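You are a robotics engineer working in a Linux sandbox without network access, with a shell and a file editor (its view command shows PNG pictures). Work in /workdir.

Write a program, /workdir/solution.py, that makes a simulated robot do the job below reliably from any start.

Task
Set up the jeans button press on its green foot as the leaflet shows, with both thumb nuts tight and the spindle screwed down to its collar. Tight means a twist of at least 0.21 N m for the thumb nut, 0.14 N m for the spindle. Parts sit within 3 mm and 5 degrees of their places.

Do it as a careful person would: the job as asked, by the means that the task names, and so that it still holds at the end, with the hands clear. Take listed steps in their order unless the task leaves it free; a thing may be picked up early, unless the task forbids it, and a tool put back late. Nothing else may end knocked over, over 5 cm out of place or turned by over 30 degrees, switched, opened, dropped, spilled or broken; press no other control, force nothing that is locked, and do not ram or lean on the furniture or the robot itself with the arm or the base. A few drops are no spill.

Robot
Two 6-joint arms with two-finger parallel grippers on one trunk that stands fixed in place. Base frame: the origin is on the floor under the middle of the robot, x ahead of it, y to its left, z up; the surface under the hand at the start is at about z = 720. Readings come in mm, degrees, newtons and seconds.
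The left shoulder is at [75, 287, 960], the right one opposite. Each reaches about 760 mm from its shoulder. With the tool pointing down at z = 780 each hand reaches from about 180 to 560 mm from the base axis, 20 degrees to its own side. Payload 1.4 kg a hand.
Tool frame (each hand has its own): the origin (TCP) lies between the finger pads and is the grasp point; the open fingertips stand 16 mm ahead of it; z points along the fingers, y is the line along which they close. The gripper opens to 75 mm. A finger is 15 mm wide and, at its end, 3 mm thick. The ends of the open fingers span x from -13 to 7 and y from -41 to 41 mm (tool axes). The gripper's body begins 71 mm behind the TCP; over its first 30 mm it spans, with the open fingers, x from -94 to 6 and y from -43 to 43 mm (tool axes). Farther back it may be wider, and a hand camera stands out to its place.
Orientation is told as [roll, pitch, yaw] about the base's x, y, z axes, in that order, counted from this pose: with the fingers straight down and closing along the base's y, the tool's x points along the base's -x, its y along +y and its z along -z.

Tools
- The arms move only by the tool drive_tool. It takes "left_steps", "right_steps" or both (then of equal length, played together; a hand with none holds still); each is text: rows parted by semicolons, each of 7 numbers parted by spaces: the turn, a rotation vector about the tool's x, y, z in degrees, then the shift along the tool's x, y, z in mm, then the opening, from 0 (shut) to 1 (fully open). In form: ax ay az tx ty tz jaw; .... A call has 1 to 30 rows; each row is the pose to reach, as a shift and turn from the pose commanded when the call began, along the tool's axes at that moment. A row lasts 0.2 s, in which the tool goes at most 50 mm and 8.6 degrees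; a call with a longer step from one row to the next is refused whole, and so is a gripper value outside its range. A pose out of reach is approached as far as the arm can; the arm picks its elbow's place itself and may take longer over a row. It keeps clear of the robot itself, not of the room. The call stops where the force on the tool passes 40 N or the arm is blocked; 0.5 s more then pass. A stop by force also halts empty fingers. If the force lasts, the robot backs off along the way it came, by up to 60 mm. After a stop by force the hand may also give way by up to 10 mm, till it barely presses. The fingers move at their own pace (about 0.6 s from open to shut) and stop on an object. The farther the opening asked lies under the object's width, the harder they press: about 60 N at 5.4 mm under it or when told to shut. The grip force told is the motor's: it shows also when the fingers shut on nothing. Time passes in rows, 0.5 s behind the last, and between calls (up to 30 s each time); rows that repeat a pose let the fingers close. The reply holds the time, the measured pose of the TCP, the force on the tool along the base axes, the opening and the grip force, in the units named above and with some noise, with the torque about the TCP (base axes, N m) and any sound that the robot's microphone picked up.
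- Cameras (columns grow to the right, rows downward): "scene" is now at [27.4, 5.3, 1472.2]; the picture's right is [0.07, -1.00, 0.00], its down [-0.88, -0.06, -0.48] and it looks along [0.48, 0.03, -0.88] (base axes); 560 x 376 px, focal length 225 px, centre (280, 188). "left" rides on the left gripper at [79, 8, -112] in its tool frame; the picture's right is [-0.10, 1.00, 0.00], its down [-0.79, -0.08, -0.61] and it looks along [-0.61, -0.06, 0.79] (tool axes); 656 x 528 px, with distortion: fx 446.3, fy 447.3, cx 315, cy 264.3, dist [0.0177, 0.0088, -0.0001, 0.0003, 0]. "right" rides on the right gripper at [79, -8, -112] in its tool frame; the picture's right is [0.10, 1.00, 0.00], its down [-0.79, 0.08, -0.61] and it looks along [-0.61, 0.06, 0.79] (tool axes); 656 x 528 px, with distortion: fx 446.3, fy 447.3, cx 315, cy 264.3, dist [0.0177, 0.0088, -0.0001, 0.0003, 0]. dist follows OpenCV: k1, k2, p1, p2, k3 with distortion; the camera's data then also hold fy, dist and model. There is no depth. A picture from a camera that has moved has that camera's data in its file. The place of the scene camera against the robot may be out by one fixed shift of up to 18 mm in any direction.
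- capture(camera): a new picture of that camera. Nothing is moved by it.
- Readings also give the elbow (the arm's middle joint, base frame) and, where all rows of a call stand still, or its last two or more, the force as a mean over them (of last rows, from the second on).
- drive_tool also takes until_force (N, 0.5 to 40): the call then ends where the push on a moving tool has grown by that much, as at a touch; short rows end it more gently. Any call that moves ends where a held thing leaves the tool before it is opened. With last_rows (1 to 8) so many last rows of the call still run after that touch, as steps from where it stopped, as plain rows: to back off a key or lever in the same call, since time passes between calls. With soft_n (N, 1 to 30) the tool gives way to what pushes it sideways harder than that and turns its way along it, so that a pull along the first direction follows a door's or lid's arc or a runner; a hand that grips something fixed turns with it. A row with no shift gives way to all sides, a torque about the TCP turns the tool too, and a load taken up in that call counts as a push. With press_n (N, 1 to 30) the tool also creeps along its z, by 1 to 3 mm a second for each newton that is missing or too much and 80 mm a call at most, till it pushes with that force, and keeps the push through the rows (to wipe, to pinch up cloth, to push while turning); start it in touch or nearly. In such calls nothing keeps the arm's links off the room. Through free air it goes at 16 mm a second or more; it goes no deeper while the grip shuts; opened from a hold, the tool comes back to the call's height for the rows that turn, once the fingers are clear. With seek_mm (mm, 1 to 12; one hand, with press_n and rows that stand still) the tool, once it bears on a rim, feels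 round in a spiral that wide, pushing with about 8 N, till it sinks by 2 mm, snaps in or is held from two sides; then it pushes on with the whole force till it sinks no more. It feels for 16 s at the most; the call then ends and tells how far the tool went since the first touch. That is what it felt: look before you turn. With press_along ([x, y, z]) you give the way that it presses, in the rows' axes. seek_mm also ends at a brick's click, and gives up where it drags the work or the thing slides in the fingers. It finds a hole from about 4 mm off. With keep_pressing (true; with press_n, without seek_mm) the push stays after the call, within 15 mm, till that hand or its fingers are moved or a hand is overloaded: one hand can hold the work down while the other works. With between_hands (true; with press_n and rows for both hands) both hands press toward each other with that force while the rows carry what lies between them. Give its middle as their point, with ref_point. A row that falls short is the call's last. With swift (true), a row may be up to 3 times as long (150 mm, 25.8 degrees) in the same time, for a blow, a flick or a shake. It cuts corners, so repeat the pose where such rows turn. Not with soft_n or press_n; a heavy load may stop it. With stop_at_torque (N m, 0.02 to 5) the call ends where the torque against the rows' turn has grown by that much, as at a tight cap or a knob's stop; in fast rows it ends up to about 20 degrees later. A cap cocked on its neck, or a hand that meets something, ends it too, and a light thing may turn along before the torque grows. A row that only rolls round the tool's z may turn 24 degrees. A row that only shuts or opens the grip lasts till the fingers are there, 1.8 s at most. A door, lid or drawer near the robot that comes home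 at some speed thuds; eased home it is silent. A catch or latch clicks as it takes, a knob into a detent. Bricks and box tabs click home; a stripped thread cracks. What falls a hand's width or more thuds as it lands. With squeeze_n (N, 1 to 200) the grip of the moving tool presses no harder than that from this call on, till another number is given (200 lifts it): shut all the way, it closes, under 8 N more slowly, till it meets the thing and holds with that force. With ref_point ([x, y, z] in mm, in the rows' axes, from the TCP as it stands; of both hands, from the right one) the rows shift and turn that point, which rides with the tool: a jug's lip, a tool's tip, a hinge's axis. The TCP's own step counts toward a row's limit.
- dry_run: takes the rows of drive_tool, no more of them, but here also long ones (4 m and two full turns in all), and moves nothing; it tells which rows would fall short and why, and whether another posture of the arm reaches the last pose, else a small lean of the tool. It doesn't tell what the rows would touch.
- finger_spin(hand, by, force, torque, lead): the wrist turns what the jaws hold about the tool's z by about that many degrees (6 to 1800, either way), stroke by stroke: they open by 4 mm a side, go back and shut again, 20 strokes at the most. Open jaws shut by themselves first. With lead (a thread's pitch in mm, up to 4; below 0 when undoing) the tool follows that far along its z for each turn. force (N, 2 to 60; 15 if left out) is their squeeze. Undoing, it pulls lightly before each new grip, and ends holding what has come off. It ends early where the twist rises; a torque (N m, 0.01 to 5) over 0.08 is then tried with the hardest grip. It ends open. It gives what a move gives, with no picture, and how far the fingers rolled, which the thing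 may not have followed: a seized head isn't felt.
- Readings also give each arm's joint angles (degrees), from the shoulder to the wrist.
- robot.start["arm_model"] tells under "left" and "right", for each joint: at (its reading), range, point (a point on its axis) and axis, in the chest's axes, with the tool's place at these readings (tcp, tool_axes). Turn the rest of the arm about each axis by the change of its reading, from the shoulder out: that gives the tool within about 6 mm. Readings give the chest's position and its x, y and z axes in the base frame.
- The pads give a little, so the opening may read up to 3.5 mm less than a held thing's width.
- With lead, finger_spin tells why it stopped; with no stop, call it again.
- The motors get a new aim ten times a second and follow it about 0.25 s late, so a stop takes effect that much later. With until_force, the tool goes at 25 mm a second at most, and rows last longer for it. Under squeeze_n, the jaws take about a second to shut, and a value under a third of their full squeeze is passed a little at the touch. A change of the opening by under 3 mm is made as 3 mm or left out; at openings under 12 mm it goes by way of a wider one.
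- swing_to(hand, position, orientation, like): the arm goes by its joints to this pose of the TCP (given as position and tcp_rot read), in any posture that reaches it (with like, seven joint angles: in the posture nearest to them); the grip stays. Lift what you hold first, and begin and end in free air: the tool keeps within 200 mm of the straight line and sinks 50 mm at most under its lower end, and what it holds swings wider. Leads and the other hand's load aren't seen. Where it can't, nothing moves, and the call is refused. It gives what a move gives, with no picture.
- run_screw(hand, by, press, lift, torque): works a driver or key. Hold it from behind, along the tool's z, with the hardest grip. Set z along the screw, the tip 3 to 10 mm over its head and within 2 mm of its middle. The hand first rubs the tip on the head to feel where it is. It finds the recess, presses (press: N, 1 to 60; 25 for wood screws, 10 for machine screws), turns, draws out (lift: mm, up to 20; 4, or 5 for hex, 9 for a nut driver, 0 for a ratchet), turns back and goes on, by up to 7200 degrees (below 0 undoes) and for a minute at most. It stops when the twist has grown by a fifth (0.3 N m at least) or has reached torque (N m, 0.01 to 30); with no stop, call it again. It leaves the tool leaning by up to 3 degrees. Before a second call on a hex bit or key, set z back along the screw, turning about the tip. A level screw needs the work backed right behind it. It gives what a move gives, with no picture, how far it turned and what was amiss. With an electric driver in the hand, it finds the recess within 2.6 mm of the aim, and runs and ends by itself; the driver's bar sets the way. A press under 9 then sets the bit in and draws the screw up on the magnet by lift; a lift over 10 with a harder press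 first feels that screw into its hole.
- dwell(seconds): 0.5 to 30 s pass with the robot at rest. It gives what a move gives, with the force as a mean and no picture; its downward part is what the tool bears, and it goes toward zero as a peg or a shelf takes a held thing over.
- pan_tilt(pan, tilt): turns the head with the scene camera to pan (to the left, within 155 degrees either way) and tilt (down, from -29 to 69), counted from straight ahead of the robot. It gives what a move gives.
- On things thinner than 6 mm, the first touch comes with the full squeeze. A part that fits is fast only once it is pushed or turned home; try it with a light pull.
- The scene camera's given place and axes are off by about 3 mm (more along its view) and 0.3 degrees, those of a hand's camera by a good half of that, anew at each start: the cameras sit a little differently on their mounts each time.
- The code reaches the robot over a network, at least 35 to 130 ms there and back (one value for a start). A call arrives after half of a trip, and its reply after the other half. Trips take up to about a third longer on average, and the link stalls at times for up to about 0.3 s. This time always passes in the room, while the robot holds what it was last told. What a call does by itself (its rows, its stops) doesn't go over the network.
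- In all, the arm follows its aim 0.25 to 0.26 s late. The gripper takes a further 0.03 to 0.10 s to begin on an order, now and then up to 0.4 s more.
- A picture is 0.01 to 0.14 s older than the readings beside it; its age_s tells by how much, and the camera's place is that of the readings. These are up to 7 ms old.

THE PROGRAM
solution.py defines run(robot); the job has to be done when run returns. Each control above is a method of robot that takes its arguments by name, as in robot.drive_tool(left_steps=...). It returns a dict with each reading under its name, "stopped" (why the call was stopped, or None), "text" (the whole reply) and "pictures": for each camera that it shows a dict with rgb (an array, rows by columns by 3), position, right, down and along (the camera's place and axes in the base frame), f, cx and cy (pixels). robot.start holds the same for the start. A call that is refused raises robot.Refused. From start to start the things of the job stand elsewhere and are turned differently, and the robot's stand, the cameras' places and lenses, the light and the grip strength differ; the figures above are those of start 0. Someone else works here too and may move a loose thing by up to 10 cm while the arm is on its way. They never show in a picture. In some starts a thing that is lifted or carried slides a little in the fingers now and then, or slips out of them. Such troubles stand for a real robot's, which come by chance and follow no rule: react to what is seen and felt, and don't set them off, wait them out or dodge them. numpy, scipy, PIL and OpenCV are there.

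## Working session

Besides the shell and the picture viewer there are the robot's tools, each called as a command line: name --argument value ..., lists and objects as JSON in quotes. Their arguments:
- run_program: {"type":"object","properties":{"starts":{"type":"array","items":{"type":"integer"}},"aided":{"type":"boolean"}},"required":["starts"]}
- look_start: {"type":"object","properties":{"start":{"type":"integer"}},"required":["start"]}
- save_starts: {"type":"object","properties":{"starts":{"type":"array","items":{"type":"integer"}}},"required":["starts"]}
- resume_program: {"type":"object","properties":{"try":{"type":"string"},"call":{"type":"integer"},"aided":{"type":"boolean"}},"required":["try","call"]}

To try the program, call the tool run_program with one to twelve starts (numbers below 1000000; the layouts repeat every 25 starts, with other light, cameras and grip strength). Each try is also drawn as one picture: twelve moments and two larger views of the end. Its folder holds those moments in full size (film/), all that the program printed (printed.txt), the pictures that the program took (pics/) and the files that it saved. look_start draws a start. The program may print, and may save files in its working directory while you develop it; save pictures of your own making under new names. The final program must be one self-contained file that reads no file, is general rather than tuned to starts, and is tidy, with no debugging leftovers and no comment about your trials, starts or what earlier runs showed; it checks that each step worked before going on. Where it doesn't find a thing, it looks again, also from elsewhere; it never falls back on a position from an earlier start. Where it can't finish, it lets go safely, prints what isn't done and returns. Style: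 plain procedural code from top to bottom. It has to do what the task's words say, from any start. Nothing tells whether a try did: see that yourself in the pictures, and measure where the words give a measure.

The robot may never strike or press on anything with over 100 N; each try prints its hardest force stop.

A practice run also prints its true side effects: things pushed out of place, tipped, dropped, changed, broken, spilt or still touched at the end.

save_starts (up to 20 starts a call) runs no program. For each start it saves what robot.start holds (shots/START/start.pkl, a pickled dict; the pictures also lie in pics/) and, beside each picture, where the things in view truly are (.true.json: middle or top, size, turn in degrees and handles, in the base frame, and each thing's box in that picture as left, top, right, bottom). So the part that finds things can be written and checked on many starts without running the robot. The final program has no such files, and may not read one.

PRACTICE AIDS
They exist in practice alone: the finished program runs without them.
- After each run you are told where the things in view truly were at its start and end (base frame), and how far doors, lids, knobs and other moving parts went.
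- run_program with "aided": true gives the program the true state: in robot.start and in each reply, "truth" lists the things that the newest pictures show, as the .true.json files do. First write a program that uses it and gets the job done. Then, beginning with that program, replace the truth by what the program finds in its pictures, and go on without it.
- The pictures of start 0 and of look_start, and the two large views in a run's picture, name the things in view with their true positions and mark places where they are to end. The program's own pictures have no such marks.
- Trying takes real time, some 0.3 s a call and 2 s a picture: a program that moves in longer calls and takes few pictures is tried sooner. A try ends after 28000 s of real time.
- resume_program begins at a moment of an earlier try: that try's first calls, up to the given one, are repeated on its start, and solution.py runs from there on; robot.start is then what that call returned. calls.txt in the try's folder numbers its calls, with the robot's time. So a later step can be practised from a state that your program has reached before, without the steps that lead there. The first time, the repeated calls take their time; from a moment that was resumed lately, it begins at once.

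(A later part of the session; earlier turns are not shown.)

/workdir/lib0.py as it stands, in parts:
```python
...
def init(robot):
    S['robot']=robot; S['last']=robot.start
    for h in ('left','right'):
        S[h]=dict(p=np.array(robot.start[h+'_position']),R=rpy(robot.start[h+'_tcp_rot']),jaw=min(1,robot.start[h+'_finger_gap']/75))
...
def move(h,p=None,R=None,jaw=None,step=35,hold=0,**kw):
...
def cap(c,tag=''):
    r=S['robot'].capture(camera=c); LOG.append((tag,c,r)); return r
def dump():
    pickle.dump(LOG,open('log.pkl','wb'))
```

View /workdir/v/a.png

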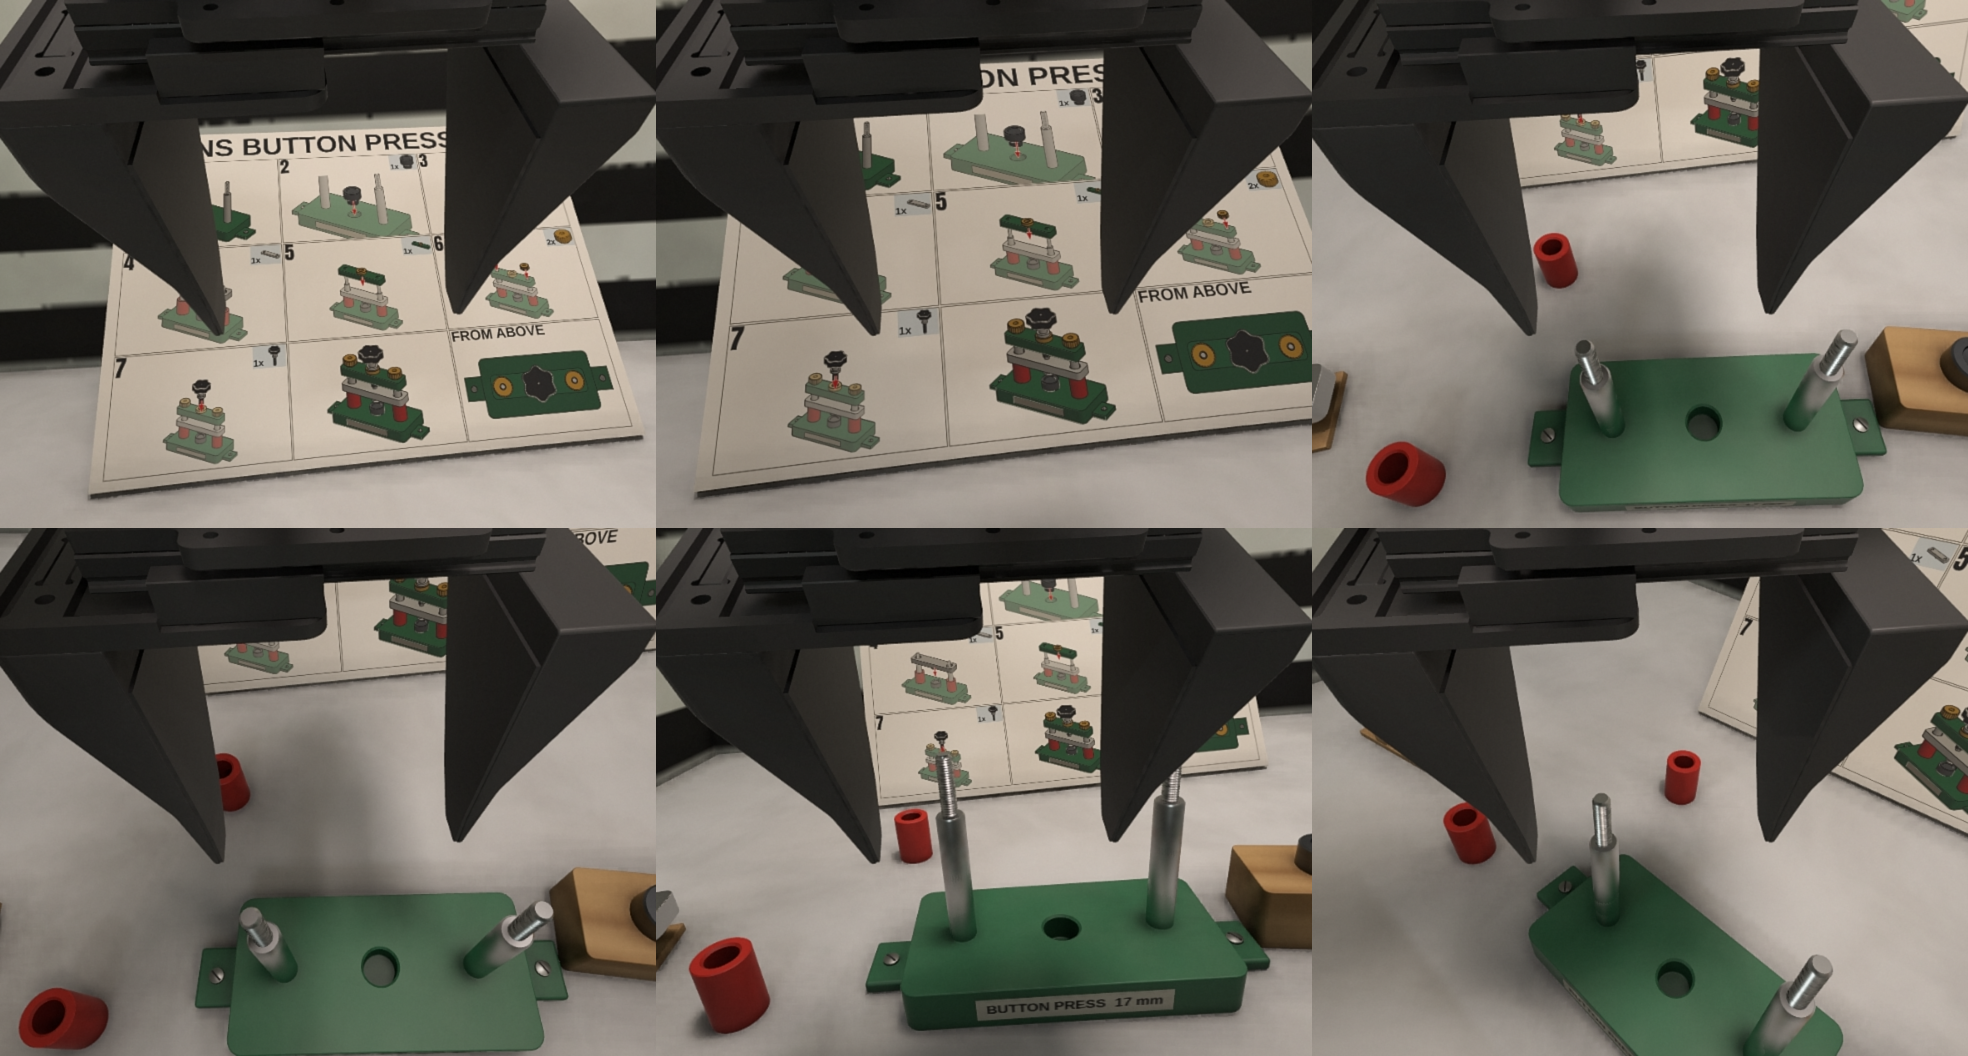

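View /workdir/v/b.png

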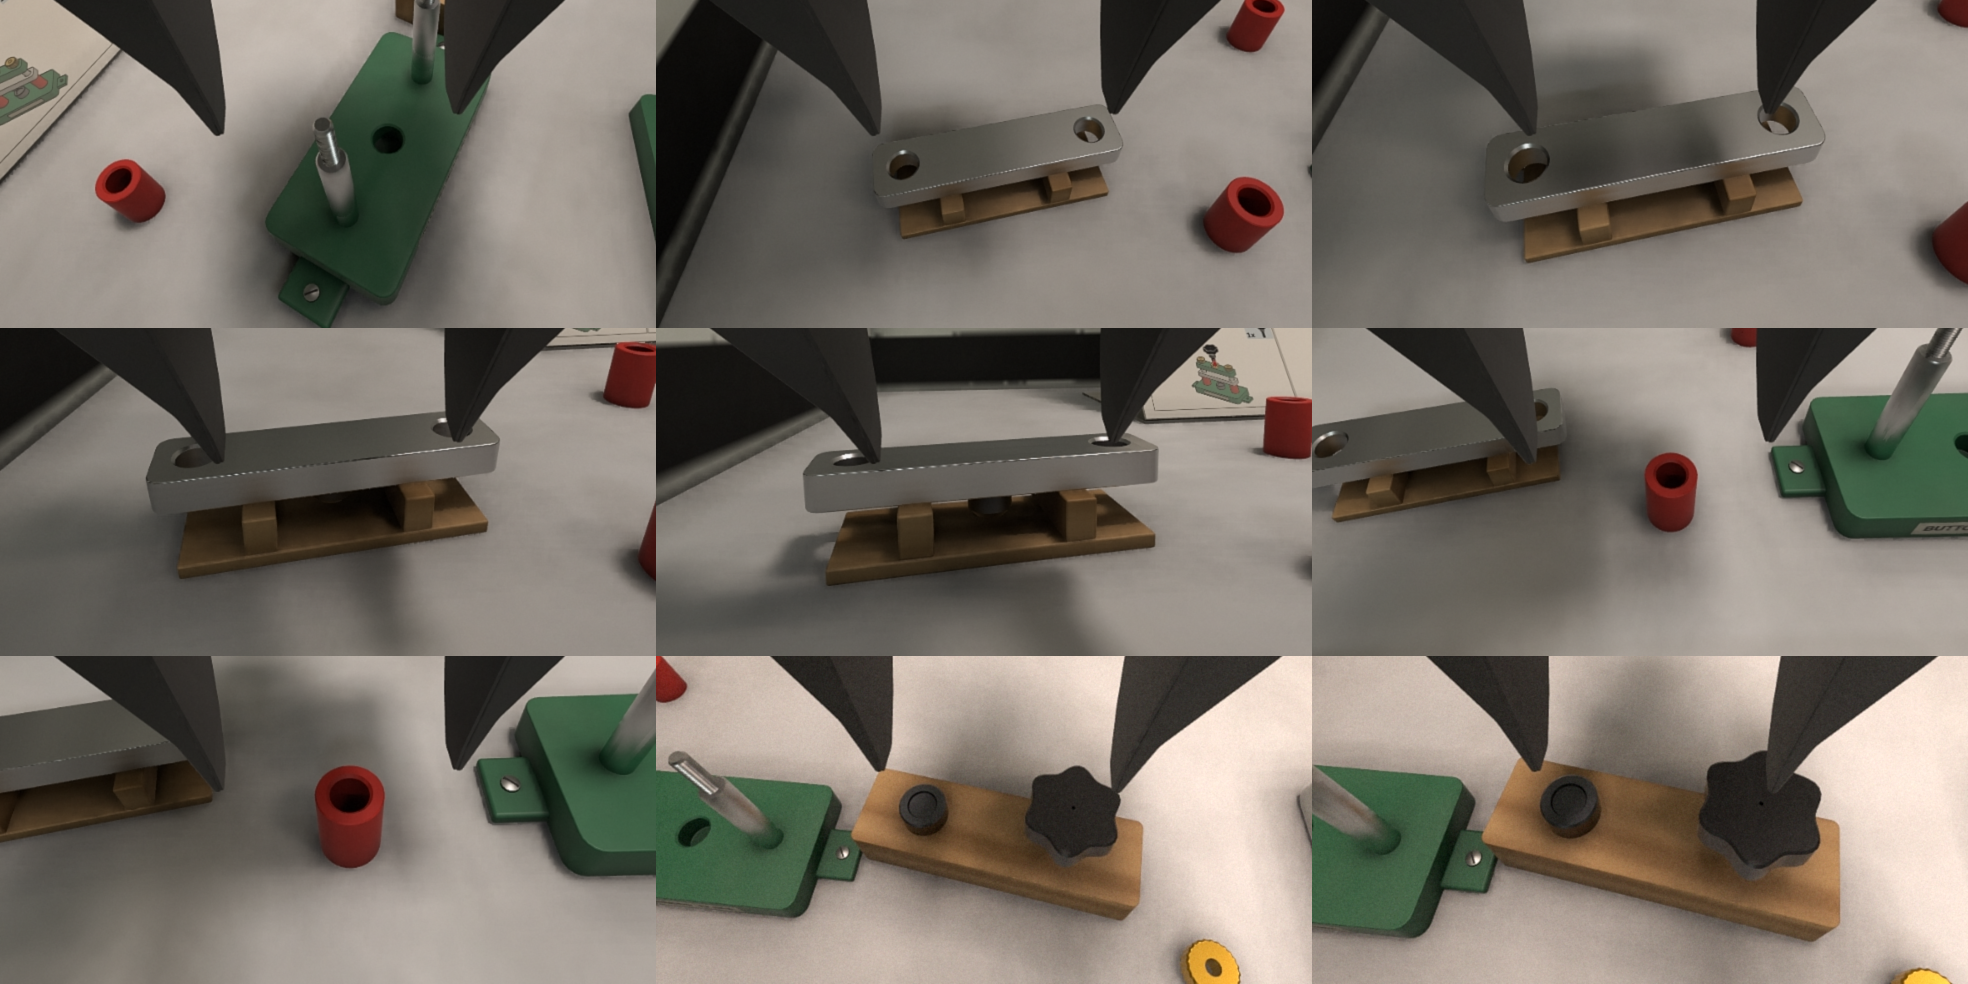

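View /workdir/v/c.png

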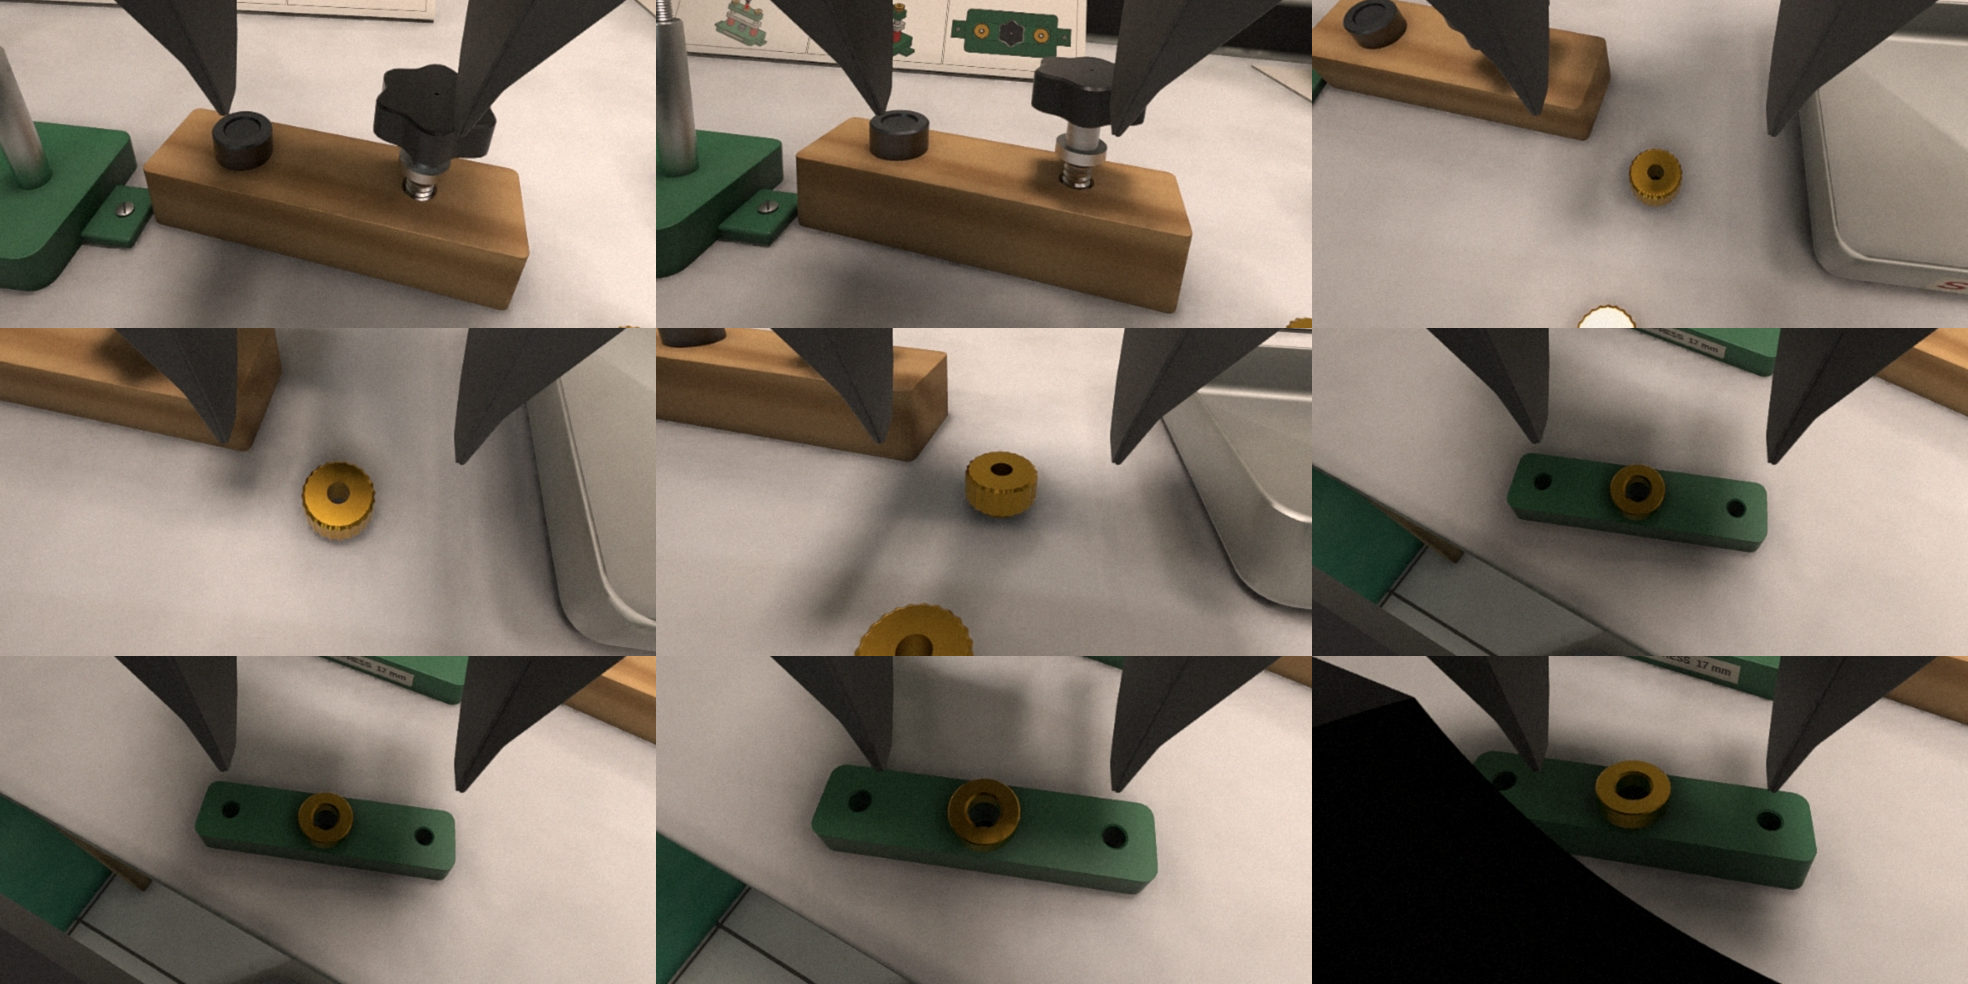

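```bash
cd /workdir
cat > e3.py <<'EOF'
def run(robot):
    init(robot)
    move('right',[270,-420,1010],R0)
    move('left',[270,420,1010],R0)
    r=cap('scene')
    robot.pan_tilt(pan=0,tilt=58)
    r=cap('scene')
    dump()
EOF
cat lib0.py e3.py | sed 's/^    print(.cmd.*$/    pass/' > solution.py
cat > kin.py <<'EOF'
import numpy as np, pickle
from scipy.spatial.transform import Rotation as Rot
R0=np.diag([-1.,1.,-1.])
def rpy(a): return Rot.from_euler('xyz',a,degrees=True).as_matrix()@R0
def torpy(R): return Rot.from_matrix(R@R0.T).as_euler('xyz',degrees=True)
J=[0,1,3,4,5,6]
def model(st,h):
    m=st['arm_model'][h]; C=np.array(st['chest axes']).T; c=np.array(st['chest position'])
    ax=np.array(m['axis'])[J]@C.T; ax/=np.linalg.norm(ax,axis=1)[:,None]
    return dict(at=np.array(m['at'])[J],rng=np.array(m['range'])[J],pt=np.array(m['point'])[J]@C.T+c,ax=ax,tcp=C@m['tcp']+c,R=C@np.array(m['tool_axes']).T)
def fk(m,q):
    R=np.eye(3);t=np.zeros(3);A=[];P=[]
    for i in range(6):
        A.append(R@m['ax'][i]);P.append(R@m['pt'][i]+t)
        r=Rot.from_rotvec(m['ax'][i]*(q[i]-m['at'][i]),degrees=True).as_matrix()
        t=t+R@(m['pt'][i]-r@m['pt'][i]);R=R@r
    return R@m['tcp']+t,R@m['R'],np.array(A),np.array(P)
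EOF
python3 -c "
from kin import *
st=pickle.load(open('shots/0/start.pkl','rb'))
L=pickle.load(open('runs/005_start0/log.pkl','rb'))
print(L[0][2].keys())
np.set_printoptions(precision=2,suppress=True)
for s in (0,1,5):
  st=pickle.load(open(f'shots/{s}/start.pkl','rb'))
  for h in ('left','right'):
    m=model(st,h); p,R,A,P=fk(m,[0,0,90,90,90,0]); print(h,p,torpy(R)); print(np.hstack([A,P]))
"
```

```text
dict_keys(['stopped', 'text', 'taken', 'truth', 'pictures'])
left [ 281.27  299.98 1043.72] [ 0.   -0.   -0.01]
[[   0.      0.     -1.     60.26  299.99  919.1 ]
 [   0.      1.      0.     80.3   299.98  960.  ]
 [   0.      1.     -0.     80.29  299.94 1224.02]
 [   0.      1.     -0.    325.27  299.93 1283.97]
 [   1.     -0.      0.    364.78  299.94 1210.03]
 [  -0.     -0.      1.    325.27  299.88 1174.75]]
right [ 281.1  -300.11 1043.73] [-0.    0.   -0.01]
[[   0.      0.      1.     60.14 -300.01  919.1 ]
 [   0.      1.      0.     80.14 -300.02  960.  ]
 [   0.      1.     -0.     80.14 -300.01 1224.05]
 [   0.      1.     -0.    325.2  -300.05 1284.01]
 [  -1.      0.      0.    364.66 -300.14 1210.  ]
 [  -0.     -0.     -1.    325.14 -300.06 1174.7 ]]
left [ 281.03  299.95 1043.74] [-0.   -0.01  0.  ]
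[[   0.      0.     -1.     60.    300.    919.1 ]
 [   0.      1.      0.     80.04  300.    960.  ]
 [   0.      1.     -0.     80.01  300.01 1224.01]
 [   0.      1.      0.    324.98  299.99 1284.05]
 [   1.     -0.      0.    364.45  299.96 1210.04]
 [  -0.      0.      1.    324.94  299.95 1174.71]]
right [ 280.98 -299.96 1043.65] [-0.01  0.   -0.01]
[[   0.      0.      1.     60.   -300.    919.1 ]
 [   0.      1.      0.     80.01 -299.96  960.  ]
 [   0.      1.     -0.     80.07 -299.97 1223.97]
 [   0.      1.     -0.    325.03 -299.94 1284.03]
 [  -1.      0.      0.    364.54 -300.   1210.  ]
 [  -0.     -0.     -1.    324.98 -300.01 1174.72]]
left [ 281.07  300.24 1043.57] [-0.    0.01 -0.  ]
[[   0.      0.     -1.     60.1   300.2   919.  ]
 [  -0.      1.      0.     80.11  300.14  959.9 ]
 [  -0.      1.      0.     80.14  300.2  1223.95]
 [  -0.      1.      0.    325.14  300.23 1283.88]
 [   1.      0.     -0.    364.61  300.23 1209.92]
 [   0.      0.      1.    325.06  300.19 1174.57]]
right [ 281.12 -299.79 1043.61] [0.   0.01 0.  ]
[[   0.      0.      1.     60.1  -299.8   919.  ]
 [  -0.      1.      0.     80.14 -299.81  959.9 ]
 [  -0.      1.      0.     80.07 -299.8  1223.92]
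 [  -0.      1.      0.    325.11 -299.74 1283.87]
 [  -1.     -0.      0.    364.64 -299.78 1209.82]
 [  -0.      0.     -1.    325.07 -299.75 1174.57]]
```

run_program --starts '[0,1,2,3,4,5,6,7,8,9,10,11]' --aided true

```text
start 0: the program ran to its end; ended at 6 s after 5 calls; force stops 0; side effects: none; picture: runs/006_start0/film.png
truly, at the start (base frame, mm): cup die middle [437.0, -98.0, 756.0], turned -97.0 degrees; punch plate middle [431.0, 342.0, 743.0], turned -79.0 degrees; bridge middle [257.0, 10.0, 733.0], turned 108.0 degrees; spring sleeve middle [541.0, 149.0, 738.0], turned 28.0 degrees; spring sleeve middle [396.0, 216.0, 738.0], turned -64.0 degrees; thumb nut middle [375.0, -266.0, 728.0], turned -21.0 degrees; thumb nut middle [299.0, -253.0, 728.0], turned 111.0 degrees; spindle middle [426.0, -183.0, 765.0], turned -97.0 degrees; die block middle [431.0, -143.0, 738.0], turned -97.0 degrees; scrap tray middle [417.0, -425.0, 737.0], turned -90.0 degrees; plate rest middle [431.0, 342.0, 731.0], turned -79.0 degrees
truly, at the end (base frame, mm): cup die middle [437.0, -98.0, 756.0], turned -97.0 degrees; punch plate middle [431.0, 342.0, 743.0], turned -79.0 degrees; bridge middle [257.0, 10.0, 733.0], turned 108.0 degrees; spring sleeve middle [541.0, 149.0, 738.0], turned 28.0 degrees; spring sleeve middle [396.0, 216.0, 738.0], turned -64.0 degrees; thumb nut middle [375.0, -266.0, 728.0], turned -21.0 degrees; thumb nut middle [299.0, -253.0, 728.0], turned 111.0 degrees; spindle middle [426.0, -183.0, 765.0], turned -97.0 degrees; clamp nut middle [407.0, -650.0, 869.0], turned -90.0 degrees; scrap tray middle [417.0, -425.0, 737.0], turned -90.0 degrees; grader lid middle [407.0, -650.0, 844.0], turned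 -90.0 degrees; plate rest middle [431.0, 342.0, 731.0], turned -79.0 degrees; red sieve middle [407.0, -650.0, 822.0], turned -90.0 degrees; cracked sieve middle [407.0, -650.0, 801.0], turned -90.0 degrees; blue sieve middle [407.0, -650.0, 780.0], turned -90.0 degrees; green sieve middle [407.0, -650.0, 759.0], turned -90.0 degrees

start 1: the program ran to its end; ended at 6 s after 5 calls; force stops 0; side effects: none; picture: runs/006_start1/film.png
truly, at the start (base frame, mm): cup die middle [566.0, -102.0, 756.0], turned -106.0 degrees; punch plate middle [549.0, 328.0, 743.0], turned -84.0 degrees; bridge middle [343.0, 193.0, 733.0], turned 101.0 degrees; spring sleeve middle [652.0, 336.0, 738.0], turned 149.0 degrees; spring sleeve middle [374.0, 60.0, 738.0], turned -5.0 degrees; thumb nut middle [379.0, -48.0, 728.0], turned -180.0 degrees; thumb nut middle [561.0, 152.0, 728.0], turned 73.0 degrees; spindle middle [542.0, -184.0, 765.0], turned -106.0 degrees; plate rest middle [549.0, 328.0, 731.0], turned -84.0 degrees; die block middle [554.0, -146.0, 738.0], turned -106.0 degrees
truly, at the end (base frame, mm): cup die middle [566.0, -102.0, 756.0], turned -106.0 degrees; punch plate middle [549.0, 328.0, 743.0], turned -84.0 degrees; bridge middle [343.0, 193.0, 733.0], turned 101.0 degrees; spring sleeve middle [652.0, 336.0, 738.0], turned 149.0 degrees; spring sleeve middle [374.0, 60.0, 738.0], turned -5.0 degrees; thumb nut middle [379.0, -48.0, 728.0], turned -180.0 degrees; thumb nut middle [561.0, 152.0, 728.0], turned 73.0 degrees; spindle middle [542.0, -184.0, 765.0], turned -106.0 degrees; clamp nut middle [457.0, -600.0, 869.0], turned -90.0 degrees; grader lid middle [457.0, -600.0, 844.0], turned -90.0 degrees;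 red sieve middle [457.0, -600.0, 822.0], turned -90.0 degrees; cracked sieve middle [457.0, -600.0, 801.0], turned -90.0 degrees; scrap tray middle [467.0, -375.0, 737.0], turned -90.0 degrees; blue sieve middle [457.0, -600.0, 780.0], turned -90.0 degrees; green sieve middle [457.0, -600.0, 759.0], turned -90.0 degrees; grader base middle [457.0, -600.0, 795.0], turned -90.0 degrees

start 2: the program ran to its end; ended at 6 s after 5 calls; force stops 0; side effects: none; picture: runs/006_start2/film.png
truly, at the start (base frame, mm): cup die middle [496.0, -81.0, 756.0], turned -109.0 degrees; punch plate middle [455.0, 237.0, 743.0], turned -74.0 degrees; bridge middle [558.0, 76.0, 733.0], turned -12.0 degrees; spring sleeve middle [263.0, 108.0, 738.0], turned 20.0 degrees; spring sleeve middle [462.0, 346.0, 738.0], turned -69.0 degrees; thumb nut middle [353.0, -103.0, 728.0], turned 59.0 degrees; thumb nut middle [340.0, -181.0, 728.0], turned 149.0 degrees; spindle middle [468.0, -161.0, 765.0], turned -109.0 degrees; die block middle [481.0, -123.0, 738.0], turned -109.0 degrees; plate rest middle [455.0, 237.0, 731.0], turned -74.0 degrees; scrap tray middle [417.0, -425.0, 737.0], turned -90.0 degrees
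truly, at the end (base frame, mm): cup die middle [496.0, -81.0, 756.0], turned -109.0 degrees; punch plate middle [455.0, 237.0, 743.0], turned -74.0 degrees; bridge middle [558.0, 76.0, 733.0], turned -12.0 degrees; spring sleeve middle [263.0, 108.0, 738.0], turned 20.0 degrees; spring sleeve middle [462.0, 346.0, 738.0], turned -69.0 degrees; thumb nut middle [353.0, -103.0, 728.0], turned 59.0 degrees; thumb nut middle [340.0, -181.0, 728.0], turned 149.0 degrees; spindle middle [468.0, -161.0, 765.0], turned -109.0 degrees; clamp nut middle [407.0, -650.0, 869.0], turned -90.0 degrees; grader lid middle [407.0, -650.0, 844.0], turned -90.0 degrees; scrap tray middle [417.0, -425.0, 737.0], turned -90.0 degrees; red sieve middle [407.0, -650.0, 822.0], turned -90.0 degrees; cracked sieve middle [407.0, -650.0, 801.0], turned -90.0 degrees; blue sieve middle [407.0, -650.0, 780.0], turned -90.0 degrees; green sieve middle [407.0, -650.0, 759.0], turned -90.0 degrees; grader base middle [407.0, -650.0, 795.0], turned -90.0 degrees

start 3: the program ran to its end; ended at 6 s after 5 calls; force stops 0; side effects: none; picture: runs/006_start3/film.png
truly, at the start (base frame, mm): cup die middle [541.0, -169.0, 756.0], turned -78.0 degrees; punch plate middle [575.0, 249.0, 743.0], turned -82.0 degrees; bridge middle [446.0, 279.0, 733.0], turned -40.0 degrees; spring sleeve middle [432.0, 173.0, 738.0], turned -99.0 degrees; thumb nut middle [626.0, 65.0, 728.0], turned 127.0 degrees; thumb nut middle [450.0, 87.0, 728.0], turned -9.0 degrees; spindle middle [559.0, -253.0, 765.0], turned -78.0 degrees; plate rest middle [575.0, 249.0, 731.0], turned -82.0 degrees; die block middle [550.0, -213.0, 738.0], turned -78.0 degrees
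truly, at the end (base frame, mm): cup die middle [541.0, -169.0, 756.0], turned -78.0 degrees; punch plate middle [575.0, 249.0, 743.0], turned -82.0 degrees; bridge middle [446.0, 279.0, 733.0], turned -40.0 degrees; spring sleeve middle [683.0, 282.0, 738.0], turned 0.0 degrees; spring sleeve middle [432.0, 173.0, 738.0], turned -99.0 degrees; thumb nut middle [626.0, 65.0, 728.0], turned 127.0 degrees; thumb nut middle [450.0, 87.0, 728.0], turned -9.0 degrees; spindle middle [559.0, -253.0, 765.0], turned -78.0 degrees; clamp nut middle [507.0, -650.0, 869.0], turned -90.0 degrees; scrap tray middle [517.0, -425.0, 737.0], turned -90.0 degrees; grader lid middle [507.0, -650.0, 844.0], turned -90.0 degrees; red sieve middle [507.0, -650.0, 822.0], turned -90.0 degrees; cracked sieve middle [507.0, -650.0, 801.0], turned -90.0 degrees; blue sieve middle [507.0, -650.0, 780.0], turned -90.0 degrees; green sieve middle [507.0, -650.0, 759.0], turned -90.0 degrees; grader base middle [507.0, -650.0, 795.0], turned -90.0 degrees

start 4: the program ran to its end; ended at 5 s after 5 calls; force stops 0; side effects: none; picture: runs/006_start4/film.png
truly, at the start (base frame, mm): cup die middle [447.0, -45.0, 756.0], turned -81.0 degrees; punch plate middle [529.0, 301.0, 743.0], turned -112.0 degrees; bridge middle [345.0, 65.0, 733.0], turned 79.0 degrees; spring sleeve middle [603.0, 116.0, 738.0], turned 54.0 degrees; spring sleeve middle [416.0, 252.0, 738.0], turned 68.0 degrees; thumb nut middle [614.0, -49.0, 728.0], turned 97.0 degrees; thumb nut middle [347.0, -177.0, 728.0], turned 14.0 degrees; spindle middle [460.0, -129.0, 765.0], turned -81.0 degrees; clamp nut middle [457.0, -550.0, 869.0], turned -90.0 degrees; grader lid middle [457.0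, -550.0, 844.0], turned -90.0 degrees; red sieve middle [457.0, -550.0, 822.0], turned -90.0 degrees; cracked sieve middle [457.0, -550.0, 801.0], turned -90.0 degrees; blue sieve middle [457.0, -550.0, 780.0], turned -90.0 degrees; green sieve middle [457.0, -550.0, 759.0], turned -90.0 degrees; grader base middle [457.0, -550.0, 795.0], turned -90.0 degrees; scrap tray middle [467.0, -325.0, 737.0], turned -90.0 degrees
truly, at the end (base frame, mm): cup die middle [447.0, -45.0, 756.0], turned -81.0 degrees; punch plate middle [529.0, 301.0, 743.0], turned -112.0 degrees; bridge middle [345.0, 65.0, 733.0], turned 79.0 degrees; spring sleeve middle [603.0, 116.0, 738.0], turned 54.0 degrees; spring sleeve middle [416.0, 252.0, 738.0], turned 68.0 degrees; thumb nut middle [614.0, -49.0, 728.0], turned 97.0 degrees; thumb nut middle [347.0, -177.0, 728.0], turned 14.0 degrees; spindle middle [460.0, -129.0, 765.0], turned -81.0 degrees; grader lid middle [457.0, -550.0, 844.0], turned -90.0 degrees; red sieve middle [457.0, -550.0, 822.0], turned -90.0 degrees; cracked sieve middle [457.0, -550.0, 801.0], turned -90.0 degrees; blue sieve middle [457.0, -550.0, 780.0], turned -90.0 degrees; green sieve middle [457.0, -550.0, 759.0], turned -90.0 degrees; grader base middle [457.0, -550.0, 795.0], turned -90.0 degrees; scrap tray middle [467.0, -325.0, 737.0], turned -90.0 degrees; plate rest middle [529.0, 301.0, 731.0], turned -112.0 degrees

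start 5: the program ran to its end; ended at 4 s after 5 calls; force stops 0; side effects: none; picture: runs/006_start5/film.png
truly, at the start (base frame, mm): cup die middle [541.0, -212.0, 756.0], turned -140.0 degrees; punch plate middle [659.0, 85.0, 743.0], turned -136.0 degrees; bridge middle [624.0, -86.0, 733.0], turned 100.0 degrees; spring sleeve middle [281.0, -52.0, 738.0], turned -177.0 degrees; spring sleeve middle [521.0, 145.0, 738.0], turned 57.0 degrees; thumb nut middle [440.0, 38.0, 728.0], turned 11.0 degrees; thumb nut middle [346.0, 5.0, 728.0], turned 6.0 degrees; spindle middle [476.0, -266.0, 765.0], turned -140.0 degrees; die block middle [507.0, -241.0, 738.0], turned -140.0 degrees; scrap tray middle [136.0, -383.0, 737.0], turned -135.0 degrees; leaflet middle [705.0, -314.0, 853.0], turned -136.0 degrees
truly, at the end (base frame, mm): cup die middle [541.0, -212.0, 756.0], turned -140.0 degrees; punch plate middle [659.0, 85.0, 743.0], turned -136.0 degrees; bridge middle [624.0, -86.0, 733.0], turned 100.0 degrees; spring sleeve middle [281.0, -52.0, 738.0], turned -177.0 degrees; spring sleeve middle [521.0, 145.0, 738.0], turned 57.0 degrees; thumb nut middle [440.0, 38.0, 728.0], turned 11.0 degrees; thumb nut middle [346.0, 5.0, 728.0], turned 6.0 degrees; spindle middle [476.0, -266.0, 765.0], turned -140.0 degrees; scrap tray middle [136.0, -383.0, 737.0], turned -135.0 degrees; clamp nut middle [-30.0, -535.0, 869.0], turned -135.0 degrees; grader lid middle [-30.0, -535.0, 844.0], turned -135.0 degrees; red sieve middle [-30.0, -535.0, 822.0], turned -135.0 degrees; cracked sieve middle [-30.0, -535.0, 801.0], turned -135.0 degrees; blue sieve middle [-30.0, -535.0, 780.0], turned -135.0 degrees; die block middle [507.0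, -241.0, 738.0], turned -140.0 degrees; green sieve middle [-30.0, -535.0, 759.0], turned -135.0 degrees

start 6: the program ran to its end; ended at 7 s after 5 calls; force stops 0; side effects: none; picture: runs/006_start6/film.png
truly, at the start (base frame, mm): cup die middle [519.0, -196.0, 756.0], turned -78.0 degrees; punch plate middle [690.0, 260.0, 743.0], turned -89.0 degrees; bridge middle [463.0, 402.0, 733.0], turned -80.0 degrees; spring sleeve middle [423.0, 282.0, 738.0], turned -63.0 degrees; spring sleeve middle [410.0, 22.0, 738.0], turned 10.0 degrees; thumb nut middle [412.0, 149.0, 728.0], turned -139.0 degrees; thumb nut middle [649.0, 21.0, 728.0], turned -150.0 degrees; spindle middle [536.0, -279.0, 765.0], turned -78.0 degrees; die block middle [528.0, -240.0, 738.0], turned -78.0 degrees
truly, at the end (base frame, mm): cup die middle [519.0, -196.0, 756.0], turned -78.0 degrees; punch plate middle [690.0, 260.0, 743.0], turned -89.0 degrees; bridge middle [463.0, 402.0, 733.0], turned -80.0 degrees; spring sleeve middle [423.0, 282.0, 738.0], turned -63.0 degrees; spring sleeve middle [410.0, 22.0, 738.0], turned 10.0 degrees; thumb nut middle [412.0, 149.0, 728.0], turned -139.0 degrees; thumb nut middle [649.0, 21.0, 728.0], turned -150.0 degrees; spindle middle [536.0, -279.0, 765.0], turned -78.0 degrees; clamp nut middle [507.0, -650.0, 869.0], turned -90.0 degrees; scrap tray middle [517.0, -425.0, 737.0], turned -90.0 degrees; grader lid middle [507.0, -650.0, 844.0], turned -90.0 degrees; red sieve middle [507.0, -650.0, 822.0], turned -90.0 degrees; cracked sieve middle [507.0, -650.0, 801.0], turned -90.0 degrees; blue sieve middle [507.0, -650.0, 780.0], turned -90.0 degrees; die block middle [528.0, -240.0, 738.0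], turned -78.0 degrees; green sieve middle [507.0, -650.0, 759.0], turned -90.0 degrees

start 7: the program ran to its end; ended at 6 s after 5 calls; force stops 0; side effects: none; picture: runs/006_start7/film.png
truly, at the start (base frame, mm): cup die middle [542.0, -54.0, 756.0], turned -111.0 degrees; punch plate middle [448.0, 249.0, 743.0], turned -70.0 degrees; bridge middle [296.0, 318.0, 733.0], turned 114.0 degrees; spring sleeve middle [491.0, 357.0, 738.0], turned -73.0 degrees; spring sleeve middle [527.0, 167.0, 738.0], turned -37.0 degrees; thumb nut middle [412.0, -292.0, 728.0], turned -154.0 degrees; thumb nut middle [517.0, 57.0, 728.0], turned -39.0 degrees; spindle middle [511.0, -133.0, 765.0], turned -111.0 degrees; plate rest middle [448.0, 249.0, 731.0], turned -70.0 degrees; die block middle [525.0, -96.0, 738.0], turned -111.0 degrees
truly, at the end (base frame, mm): cup die middle [542.0, -54.0, 756.0], turned -111.0 degrees; punch plate middle [448.0, 249.0, 743.0], turned -70.0 degrees; bridge middle [296.0, 318.0, 733.0], turned 114.0 degrees; spring sleeve middle [491.0, 357.0, 738.0], turned -73.0 degrees; spring sleeve middle [527.0, 167.0, 738.0], turned -37.0 degrees; thumb nut middle [412.0, -292.0, 728.0], turned -154.0 degrees; thumb nut middle [517.0, 57.0, 728.0], turned -39.0 degrees; spindle middle [511.0, -133.0, 765.0], turned -111.0 degrees; clamp nut middle [407.0, -650.0, 869.0], turned -90.0 degrees; grader lid middle [407.0, -650.0, 844.0], turned -90.0 degrees; scrap tray middle [417.0, -425.0, 737.0], turned -90.0 degrees; red sieve middle [407.0, -650.0, 822.0], turned -90.0 degrees; cracked sieve middle [407.0, -650.0, 801.0], turned -90.0 degrees; blue sieve middle [407.0, -650.0, 780.0], turned -90.0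 degrees; green sieve middle [407.0, -650.0, 759.0], turned -90.0 degrees; plate rest middle [448.0, 249.0, 731.0], turned -70.0 degrees

start 8: the program ran to its end; ended at 6 s after 5 calls; force stops 0; side effects: none; picture: runs/006_start8/film.png
truly, at the start (base frame, mm): cup die middle [403.0, -144.0, 756.0], turned -119.0 degrees; punch plate middle [489.0, 301.0, 743.0], turned -120.0 degrees; bridge middle [512.0, 112.0, 733.0], turned -107.0 degrees; spring sleeve middle [352.0, 328.0, 738.0], turned -127.0 degrees; spring sleeve middle [571.0, 9.0, 738.0], turned 59.0 degrees; thumb nut middle [316.0, 112.0, 728.0], turned 86.0 degrees; thumb nut middle [552.0, -96.0, 728.0], turned -178.0 degrees; spindle middle [363.0, -219.0, 765.0], turned -119.0 degrees; die block middle [382.0, -184.0, 738.0], turned -119.0 degrees; plate rest middle [489.0, 301.0, 731.0], turned -120.0 degrees; scrap tray middle [417.0, -425.0, 737.0], turned -90.0 degrees
truly, at the end (base frame, mm): cup die middle [403.0, -144.0, 756.0], turned -119.0 degrees; punch plate middle [489.0, 301.0, 743.0], turned -120.0 degrees; bridge middle [512.0, 112.0, 733.0], turned -107.0 degrees; spring sleeve middle [352.0, 328.0, 738.0], turned -127.0 degrees; spring sleeve middle [571.0, 9.0, 738.0], turned 59.0 degrees; thumb nut middle [316.0, 112.0, 728.0], turned 86.0 degrees; thumb nut middle [552.0, -96.0, 728.0], turned -178.0 degrees; spindle middle [363.0, -219.0, 765.0], turned -119.0 degrees; clamp nut middle [407.0, -650.0, 869.0], turned -90.0 degrees; grader lid middle [407.0, -650.0, 844.0], turned -90.0 degrees; scrap tray middle [417.0, -425.0, 737.0], turned -90.0 degrees; red sieve middle [407.0, -650.0, 822.0], turned -90.0 degrees; cracked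 sieve middle [407.0, -650.0, 801.0], turned -90.0 degrees; blue sieve middle [407.0, -650.0, 780.0], turned -90.0 degrees; green sieve middle [407.0, -650.0, 759.0], turned -90.0 degrees; plate rest middle [489.0, 301.0, 731.0], turned -120.0 degrees

start 9: the program ran to its end; ended at 6 s after 5 calls; force stops 0; side effects: none; picture: runs/006_start9/film.png
truly, at the start (base frame, mm): cup die middle [452.0, -185.0, 756.0], turned -64.0 degrees; punch plate middle [545.0, 285.0, 743.0], turned -78.0 degrees; bridge middle [427.0, 284.0, 733.0], turned 101.0 degrees; spring sleeve middle [387.0, 176.0, 738.0], turned 168.0 degrees; spring sleeve middle [430.0, 88.0, 738.0], turned -33.0 degrees; thumb nut middle [660.0, 60.0, 728.0], turned 2.0 degrees; thumb nut middle [402.0, -104.0, 728.0], turned -100.0 degrees; spindle middle [489.0, -261.0, 765.0], turned -64.0 degrees; die block middle [472.0, -225.0, 738.0], turned -64.0 degrees; plate rest middle [545.0, 285.0, 731.0], turned -78.0 degrees
truly, at the end (base frame, mm): cup die middle [452.0, -185.0, 756.0], turned -64.0 degrees; punch plate middle [545.0, 285.0, 743.0], turned -78.0 degrees; bridge middle [427.0, 284.0, 733.0], turned 101.0 degrees; spring sleeve middle [387.0, 176.0, 738.0], turned 168.0 degrees; spring sleeve middle [430.0, 88.0, 738.0], turned -33.0 degrees; thumb nut middle [660.0, 60.0, 728.0], turned 2.0 degrees; thumb nut middle [402.0, -104.0, 728.0], turned -100.0 degrees; spindle middle [489.0, -261.0, 765.0], turned -64.0 degrees; clamp nut middle [507.0, -650.0, 869.0], turned -90.0 degrees; grader lid middle [507.0, -650.0, 844.0], turned -90.0 degrees; scrap tray middle [517.0, -425.0, 737.0], turned -90.0 degrees; red sieve middle [507.0, -650.0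, 822.0], turned -90.0 degrees; die block middle [472.0, -225.0, 738.0], turned -64.0 degrees; cracked sieve middle [507.0, -650.0, 801.0], turned -90.0 degrees; blue sieve middle [507.0, -650.0, 780.0], turned -90.0 degrees; plate rest middle [545.0, 285.0, 731.0], turned -78.0 degrees

start 10: the program ran to its end; ended at 6 s after 5 calls; force stops 0; side effects: none; picture: runs/006_start10/film.png
truly, at the start (base frame, mm): cup die middle [477.0, -129.0, 756.0], turned -62.0 degrees; punch plate middle [663.0, 233.0, 743.0], turned -73.0 degrees; bridge middle [406.0, 205.0, 733.0], turned 104.0 degrees; spring sleeve middle [440.0, 6.0, 738.0], turned -71.0 degrees; spring sleeve middle [522.0, 267.0, 738.0], turned -87.0 degrees; thumb nut middle [613.0, -82.0, 728.0], turned -149.0 degrees; spindle middle [517.0, -204.0, 765.0], turned -62.0 degrees; die block middle [498.0, -169.0, 738.0], turned -62.0 degrees; plate rest middle [663.0, 233.0, 731.0], turned -73.0 degrees
truly, at the end (base frame, mm): cup die middle [477.0, -129.0, 756.0], turned -62.0 degrees; punch plate middle [663.0, 233.0, 743.0], turned -73.0 degrees; bridge middle [406.0, 205.0, 733.0], turned 104.0 degrees; spring sleeve middle [440.0, 6.0, 738.0], turned -71.0 degrees; spring sleeve middle [522.0, 267.0, 738.0], turned -87.0 degrees; thumb nut middle [613.0, -82.0, 728.0], turned -149.0 degrees; thumb nut middle [560.0, -292.0, 728.0], turned 20.0 degrees; spindle middle [517.0, -204.0, 765.0], turned -62.0 degrees; clamp nut middle [507.0, -650.0, 869.0], turned -90.0 degrees; grader lid middle [507.0, -650.0, 844.0], turned -90.0 degrees; scrap tray middle [517.0, -425.0, 737.0], turned -90.0 degrees; red sieve middle [507.0, -650.0, 822.0], turned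 -90.0 degrees; cracked sieve middle [507.0, -650.0, 801.0], turned -90.0 degrees; blue sieve middle [507.0, -650.0, 780.0], turned -90.0 degrees; green sieve middle [507.0, -650.0, 759.0], turned -90.0 degrees; die block middle [498.0, -169.0, 738.0], turned -62.0 degrees

start 11: the program ran to its end; ended at 6 s after 5 calls; force stops 0; side effects: none; picture: runs/006_start11/film.png
truly, at the start (base frame, mm): cup die middle [617.0, -48.0, 756.0], turned -102.0 degrees; punch plate middle [508.0, 297.0, 743.0], turned -82.0 degrees; bridge middle [499.0, 466.0, 733.0], turned 142.0 degrees; spring sleeve middle [383.0, 277.0, 738.0], turned 153.0 degrees; spring sleeve middle [406.0, 341.0, 738.0], turned 178.0 degrees; thumb nut middle [427.0, -7.0, 728.0], turned -168.0 degrees; thumb nut middle [391.0, -126.0, 728.0], turned 149.0 degrees; spindle middle [600.0, -131.0, 765.0], turned -102.0 degrees; plate rest middle [508.0, 297.0, 731.0], turned -82.0 degrees; die block middle [608.0, -92.0, 738.0], turned -102.0 degrees
truly, at the end (base frame, mm): cup die middle [617.0, -48.0, 756.0], turned -102.0 degrees; punch plate middle [508.0, 297.0, 743.0], turned -82.0 degrees; bridge middle [499.0, 466.0, 733.0], turned 142.0 degrees; spring sleeve middle [383.0, 277.0, 738.0], turned 153.0 degrees; spring sleeve middle [406.0, 341.0, 738.0], turned 178.0 degrees; thumb nut middle [427.0, -7.0, 728.0], turned -168.0 degrees; thumb nut middle [391.0, -126.0, 728.0], turned 149.0 degrees; spindle middle [600.0, -131.0, 765.0], turned -102.0 degrees; grader lid middle [507.0, -600.0, 844.0], turned -90.0 degrees; red sieve middle [507.0, -600.0, 822.0], turned -90.0 degrees; cracked sieve middle [507.0, -600.0, 801.0], turned -90.0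 degrees; scrap tray middle [517.0, -375.0, 737.0], turned -90.0 degrees; blue sieve middle [507.0, -600.0, 780.0], turned -90.0 degrees; plate rest middle [508.0, 297.0, 731.0], turned -82.0 degrees; green sieve middle [507.0, -600.0, 759.0], turned -90.0 degrees; grader base middle [507.0, -600.0, 795.0], turned -90.0 degrees
```

```bash
cd /workdir
python3 -c "
from kin import *
import cv2
for s in range(25):
    if s<12: P=pickle.load(open(f'runs/006_start{s}/log.pkl','rb'))[1][2]['pictures']['scene']
    else: P=pickle.load(open(f'shots/{s}/start.pkl','rb'))['pictures']['scene']
    im=P['rgb'].astype(float)
    g=(im[...,1]>1.25*im[...,0])&(im[...,1]>1.1*im[...,2])&(im[...,1]>30)
    n,lab,stt,ce=cv2.connectedComponentsWithStats(cv2.morphologyEx(g.astype(np.uint8),cv2.MORPH_CLOSE,np.ones((3,3))))
    out=[]
    for i in range(1,n):
        v,u=np.nonzero(lab==i)
        if len(u)<150: continue
        d=P['along']+np.outer((u-P['cx'])/P['f'],P['right'])+np.outer((v-P['cy'])/P['f'],P['down'])
        X=P['position']+d*((740-P['position'][2])/d[:,2])[:,None]
        c,sz,a=cv2.minAreaRect(X[:,:2].astype(np.float32))
        if sz[0]<sz[1]: a-=90; sz=sz[::-1]
        if 300<c[0]<700 and abs(c[1])<300 and sz[1]>60: out.append((np.round(c),np.round(sz),round(a)%180, 'dL',round(np.hypot(c[0]-60,c[1]-300)),'dR',round(np.hypot(c[0]-60,c[1]+300))))
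    print(s,round(P['f']),*[' '.join(map(str,o)) for o in out])
"
```

```text
0 225 [418.  41.] [194.  83.] 90 dL 442 dR 495
1 244 [467. 111.] [200.  85.] 90 dL 449 dR 578
2 243 [407.  56.] [201.  83.] 90 dL 424 dR 498
3 216 [512.  57.] [196.  78.] 90 dL 513 dR 576
4 286 [465. 156.] [201.  83.] 90 dL 430 dR 610
5 226 [479. -55.] [202.  86.] 46 dL 549 dR 485
6 258 [511.  47.] [195.  81.] 90 dL 517 dR 569
7 267 [407.  53.] [200.  86.] 90 dL 425 dR 495
8 264 [407.  58.] [199.  80.] 90 dL 423 dR 499
9 224 [515.  60.] [200.  85.] 90 dL 514 dR 581
10 229 [506.  47.] [195.  86.] 92 dL 513 dR 566
11 259 [498. 101.] [194.  83.] 90 dL 482 dR 594
12 241 [421.  95.] [199.  89.] 91 dL 415 dR 535
13 235 [509.  39.] [195.  85.] 90 dL 519 dR 563
14 250 [ 470. -122.] [198.  85.] 45 dL 588 dR 447
15 228 [420.  46.] [199.  83.] 90 dL 440 dR 499
16 211 [455.  46.] [172.  84.] 91 dL 470 dR 525
17 280 [411.  43.] [202.  87.] 90 dL 435 dR 491
18 213 [510.  99.] [202.  90.] 90 dL 493 dR 601
19 234 [465.  91.] [201.  86.] 90 dL 455 dR 563
20 217 [523.  55.] [192.  84.] 89 dL 524 dR 584
21 258 [416.  95.] [197.  84.] 90 dL 411 dR 532
22 275 [408.  44.] [193.  80.] 90 dL 432 dR 490
23 268 [468. -58.] [200.  85.] 45 dL 543 dR 474
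24 240 [ 476. -129.] [200.  85.] 45 dL 598 dR 450
```

```bash
cd /workdir
python3 -c "
import cv2,numpy as np,pickle
L=pickle.load(open('runs/005_start0/log.pkl','rb'))
ims=[r['pictures'][c]['rgb'][::-1,::-1,::-1] for t,c,r in L]
cv2.imwrite('v/a.png',cv2.resize(ims[4][200:520,190:640],None,fx=3,fy=3,interpolation=cv2.INTER_CUBIC))
"
```

```text
(no output)
```

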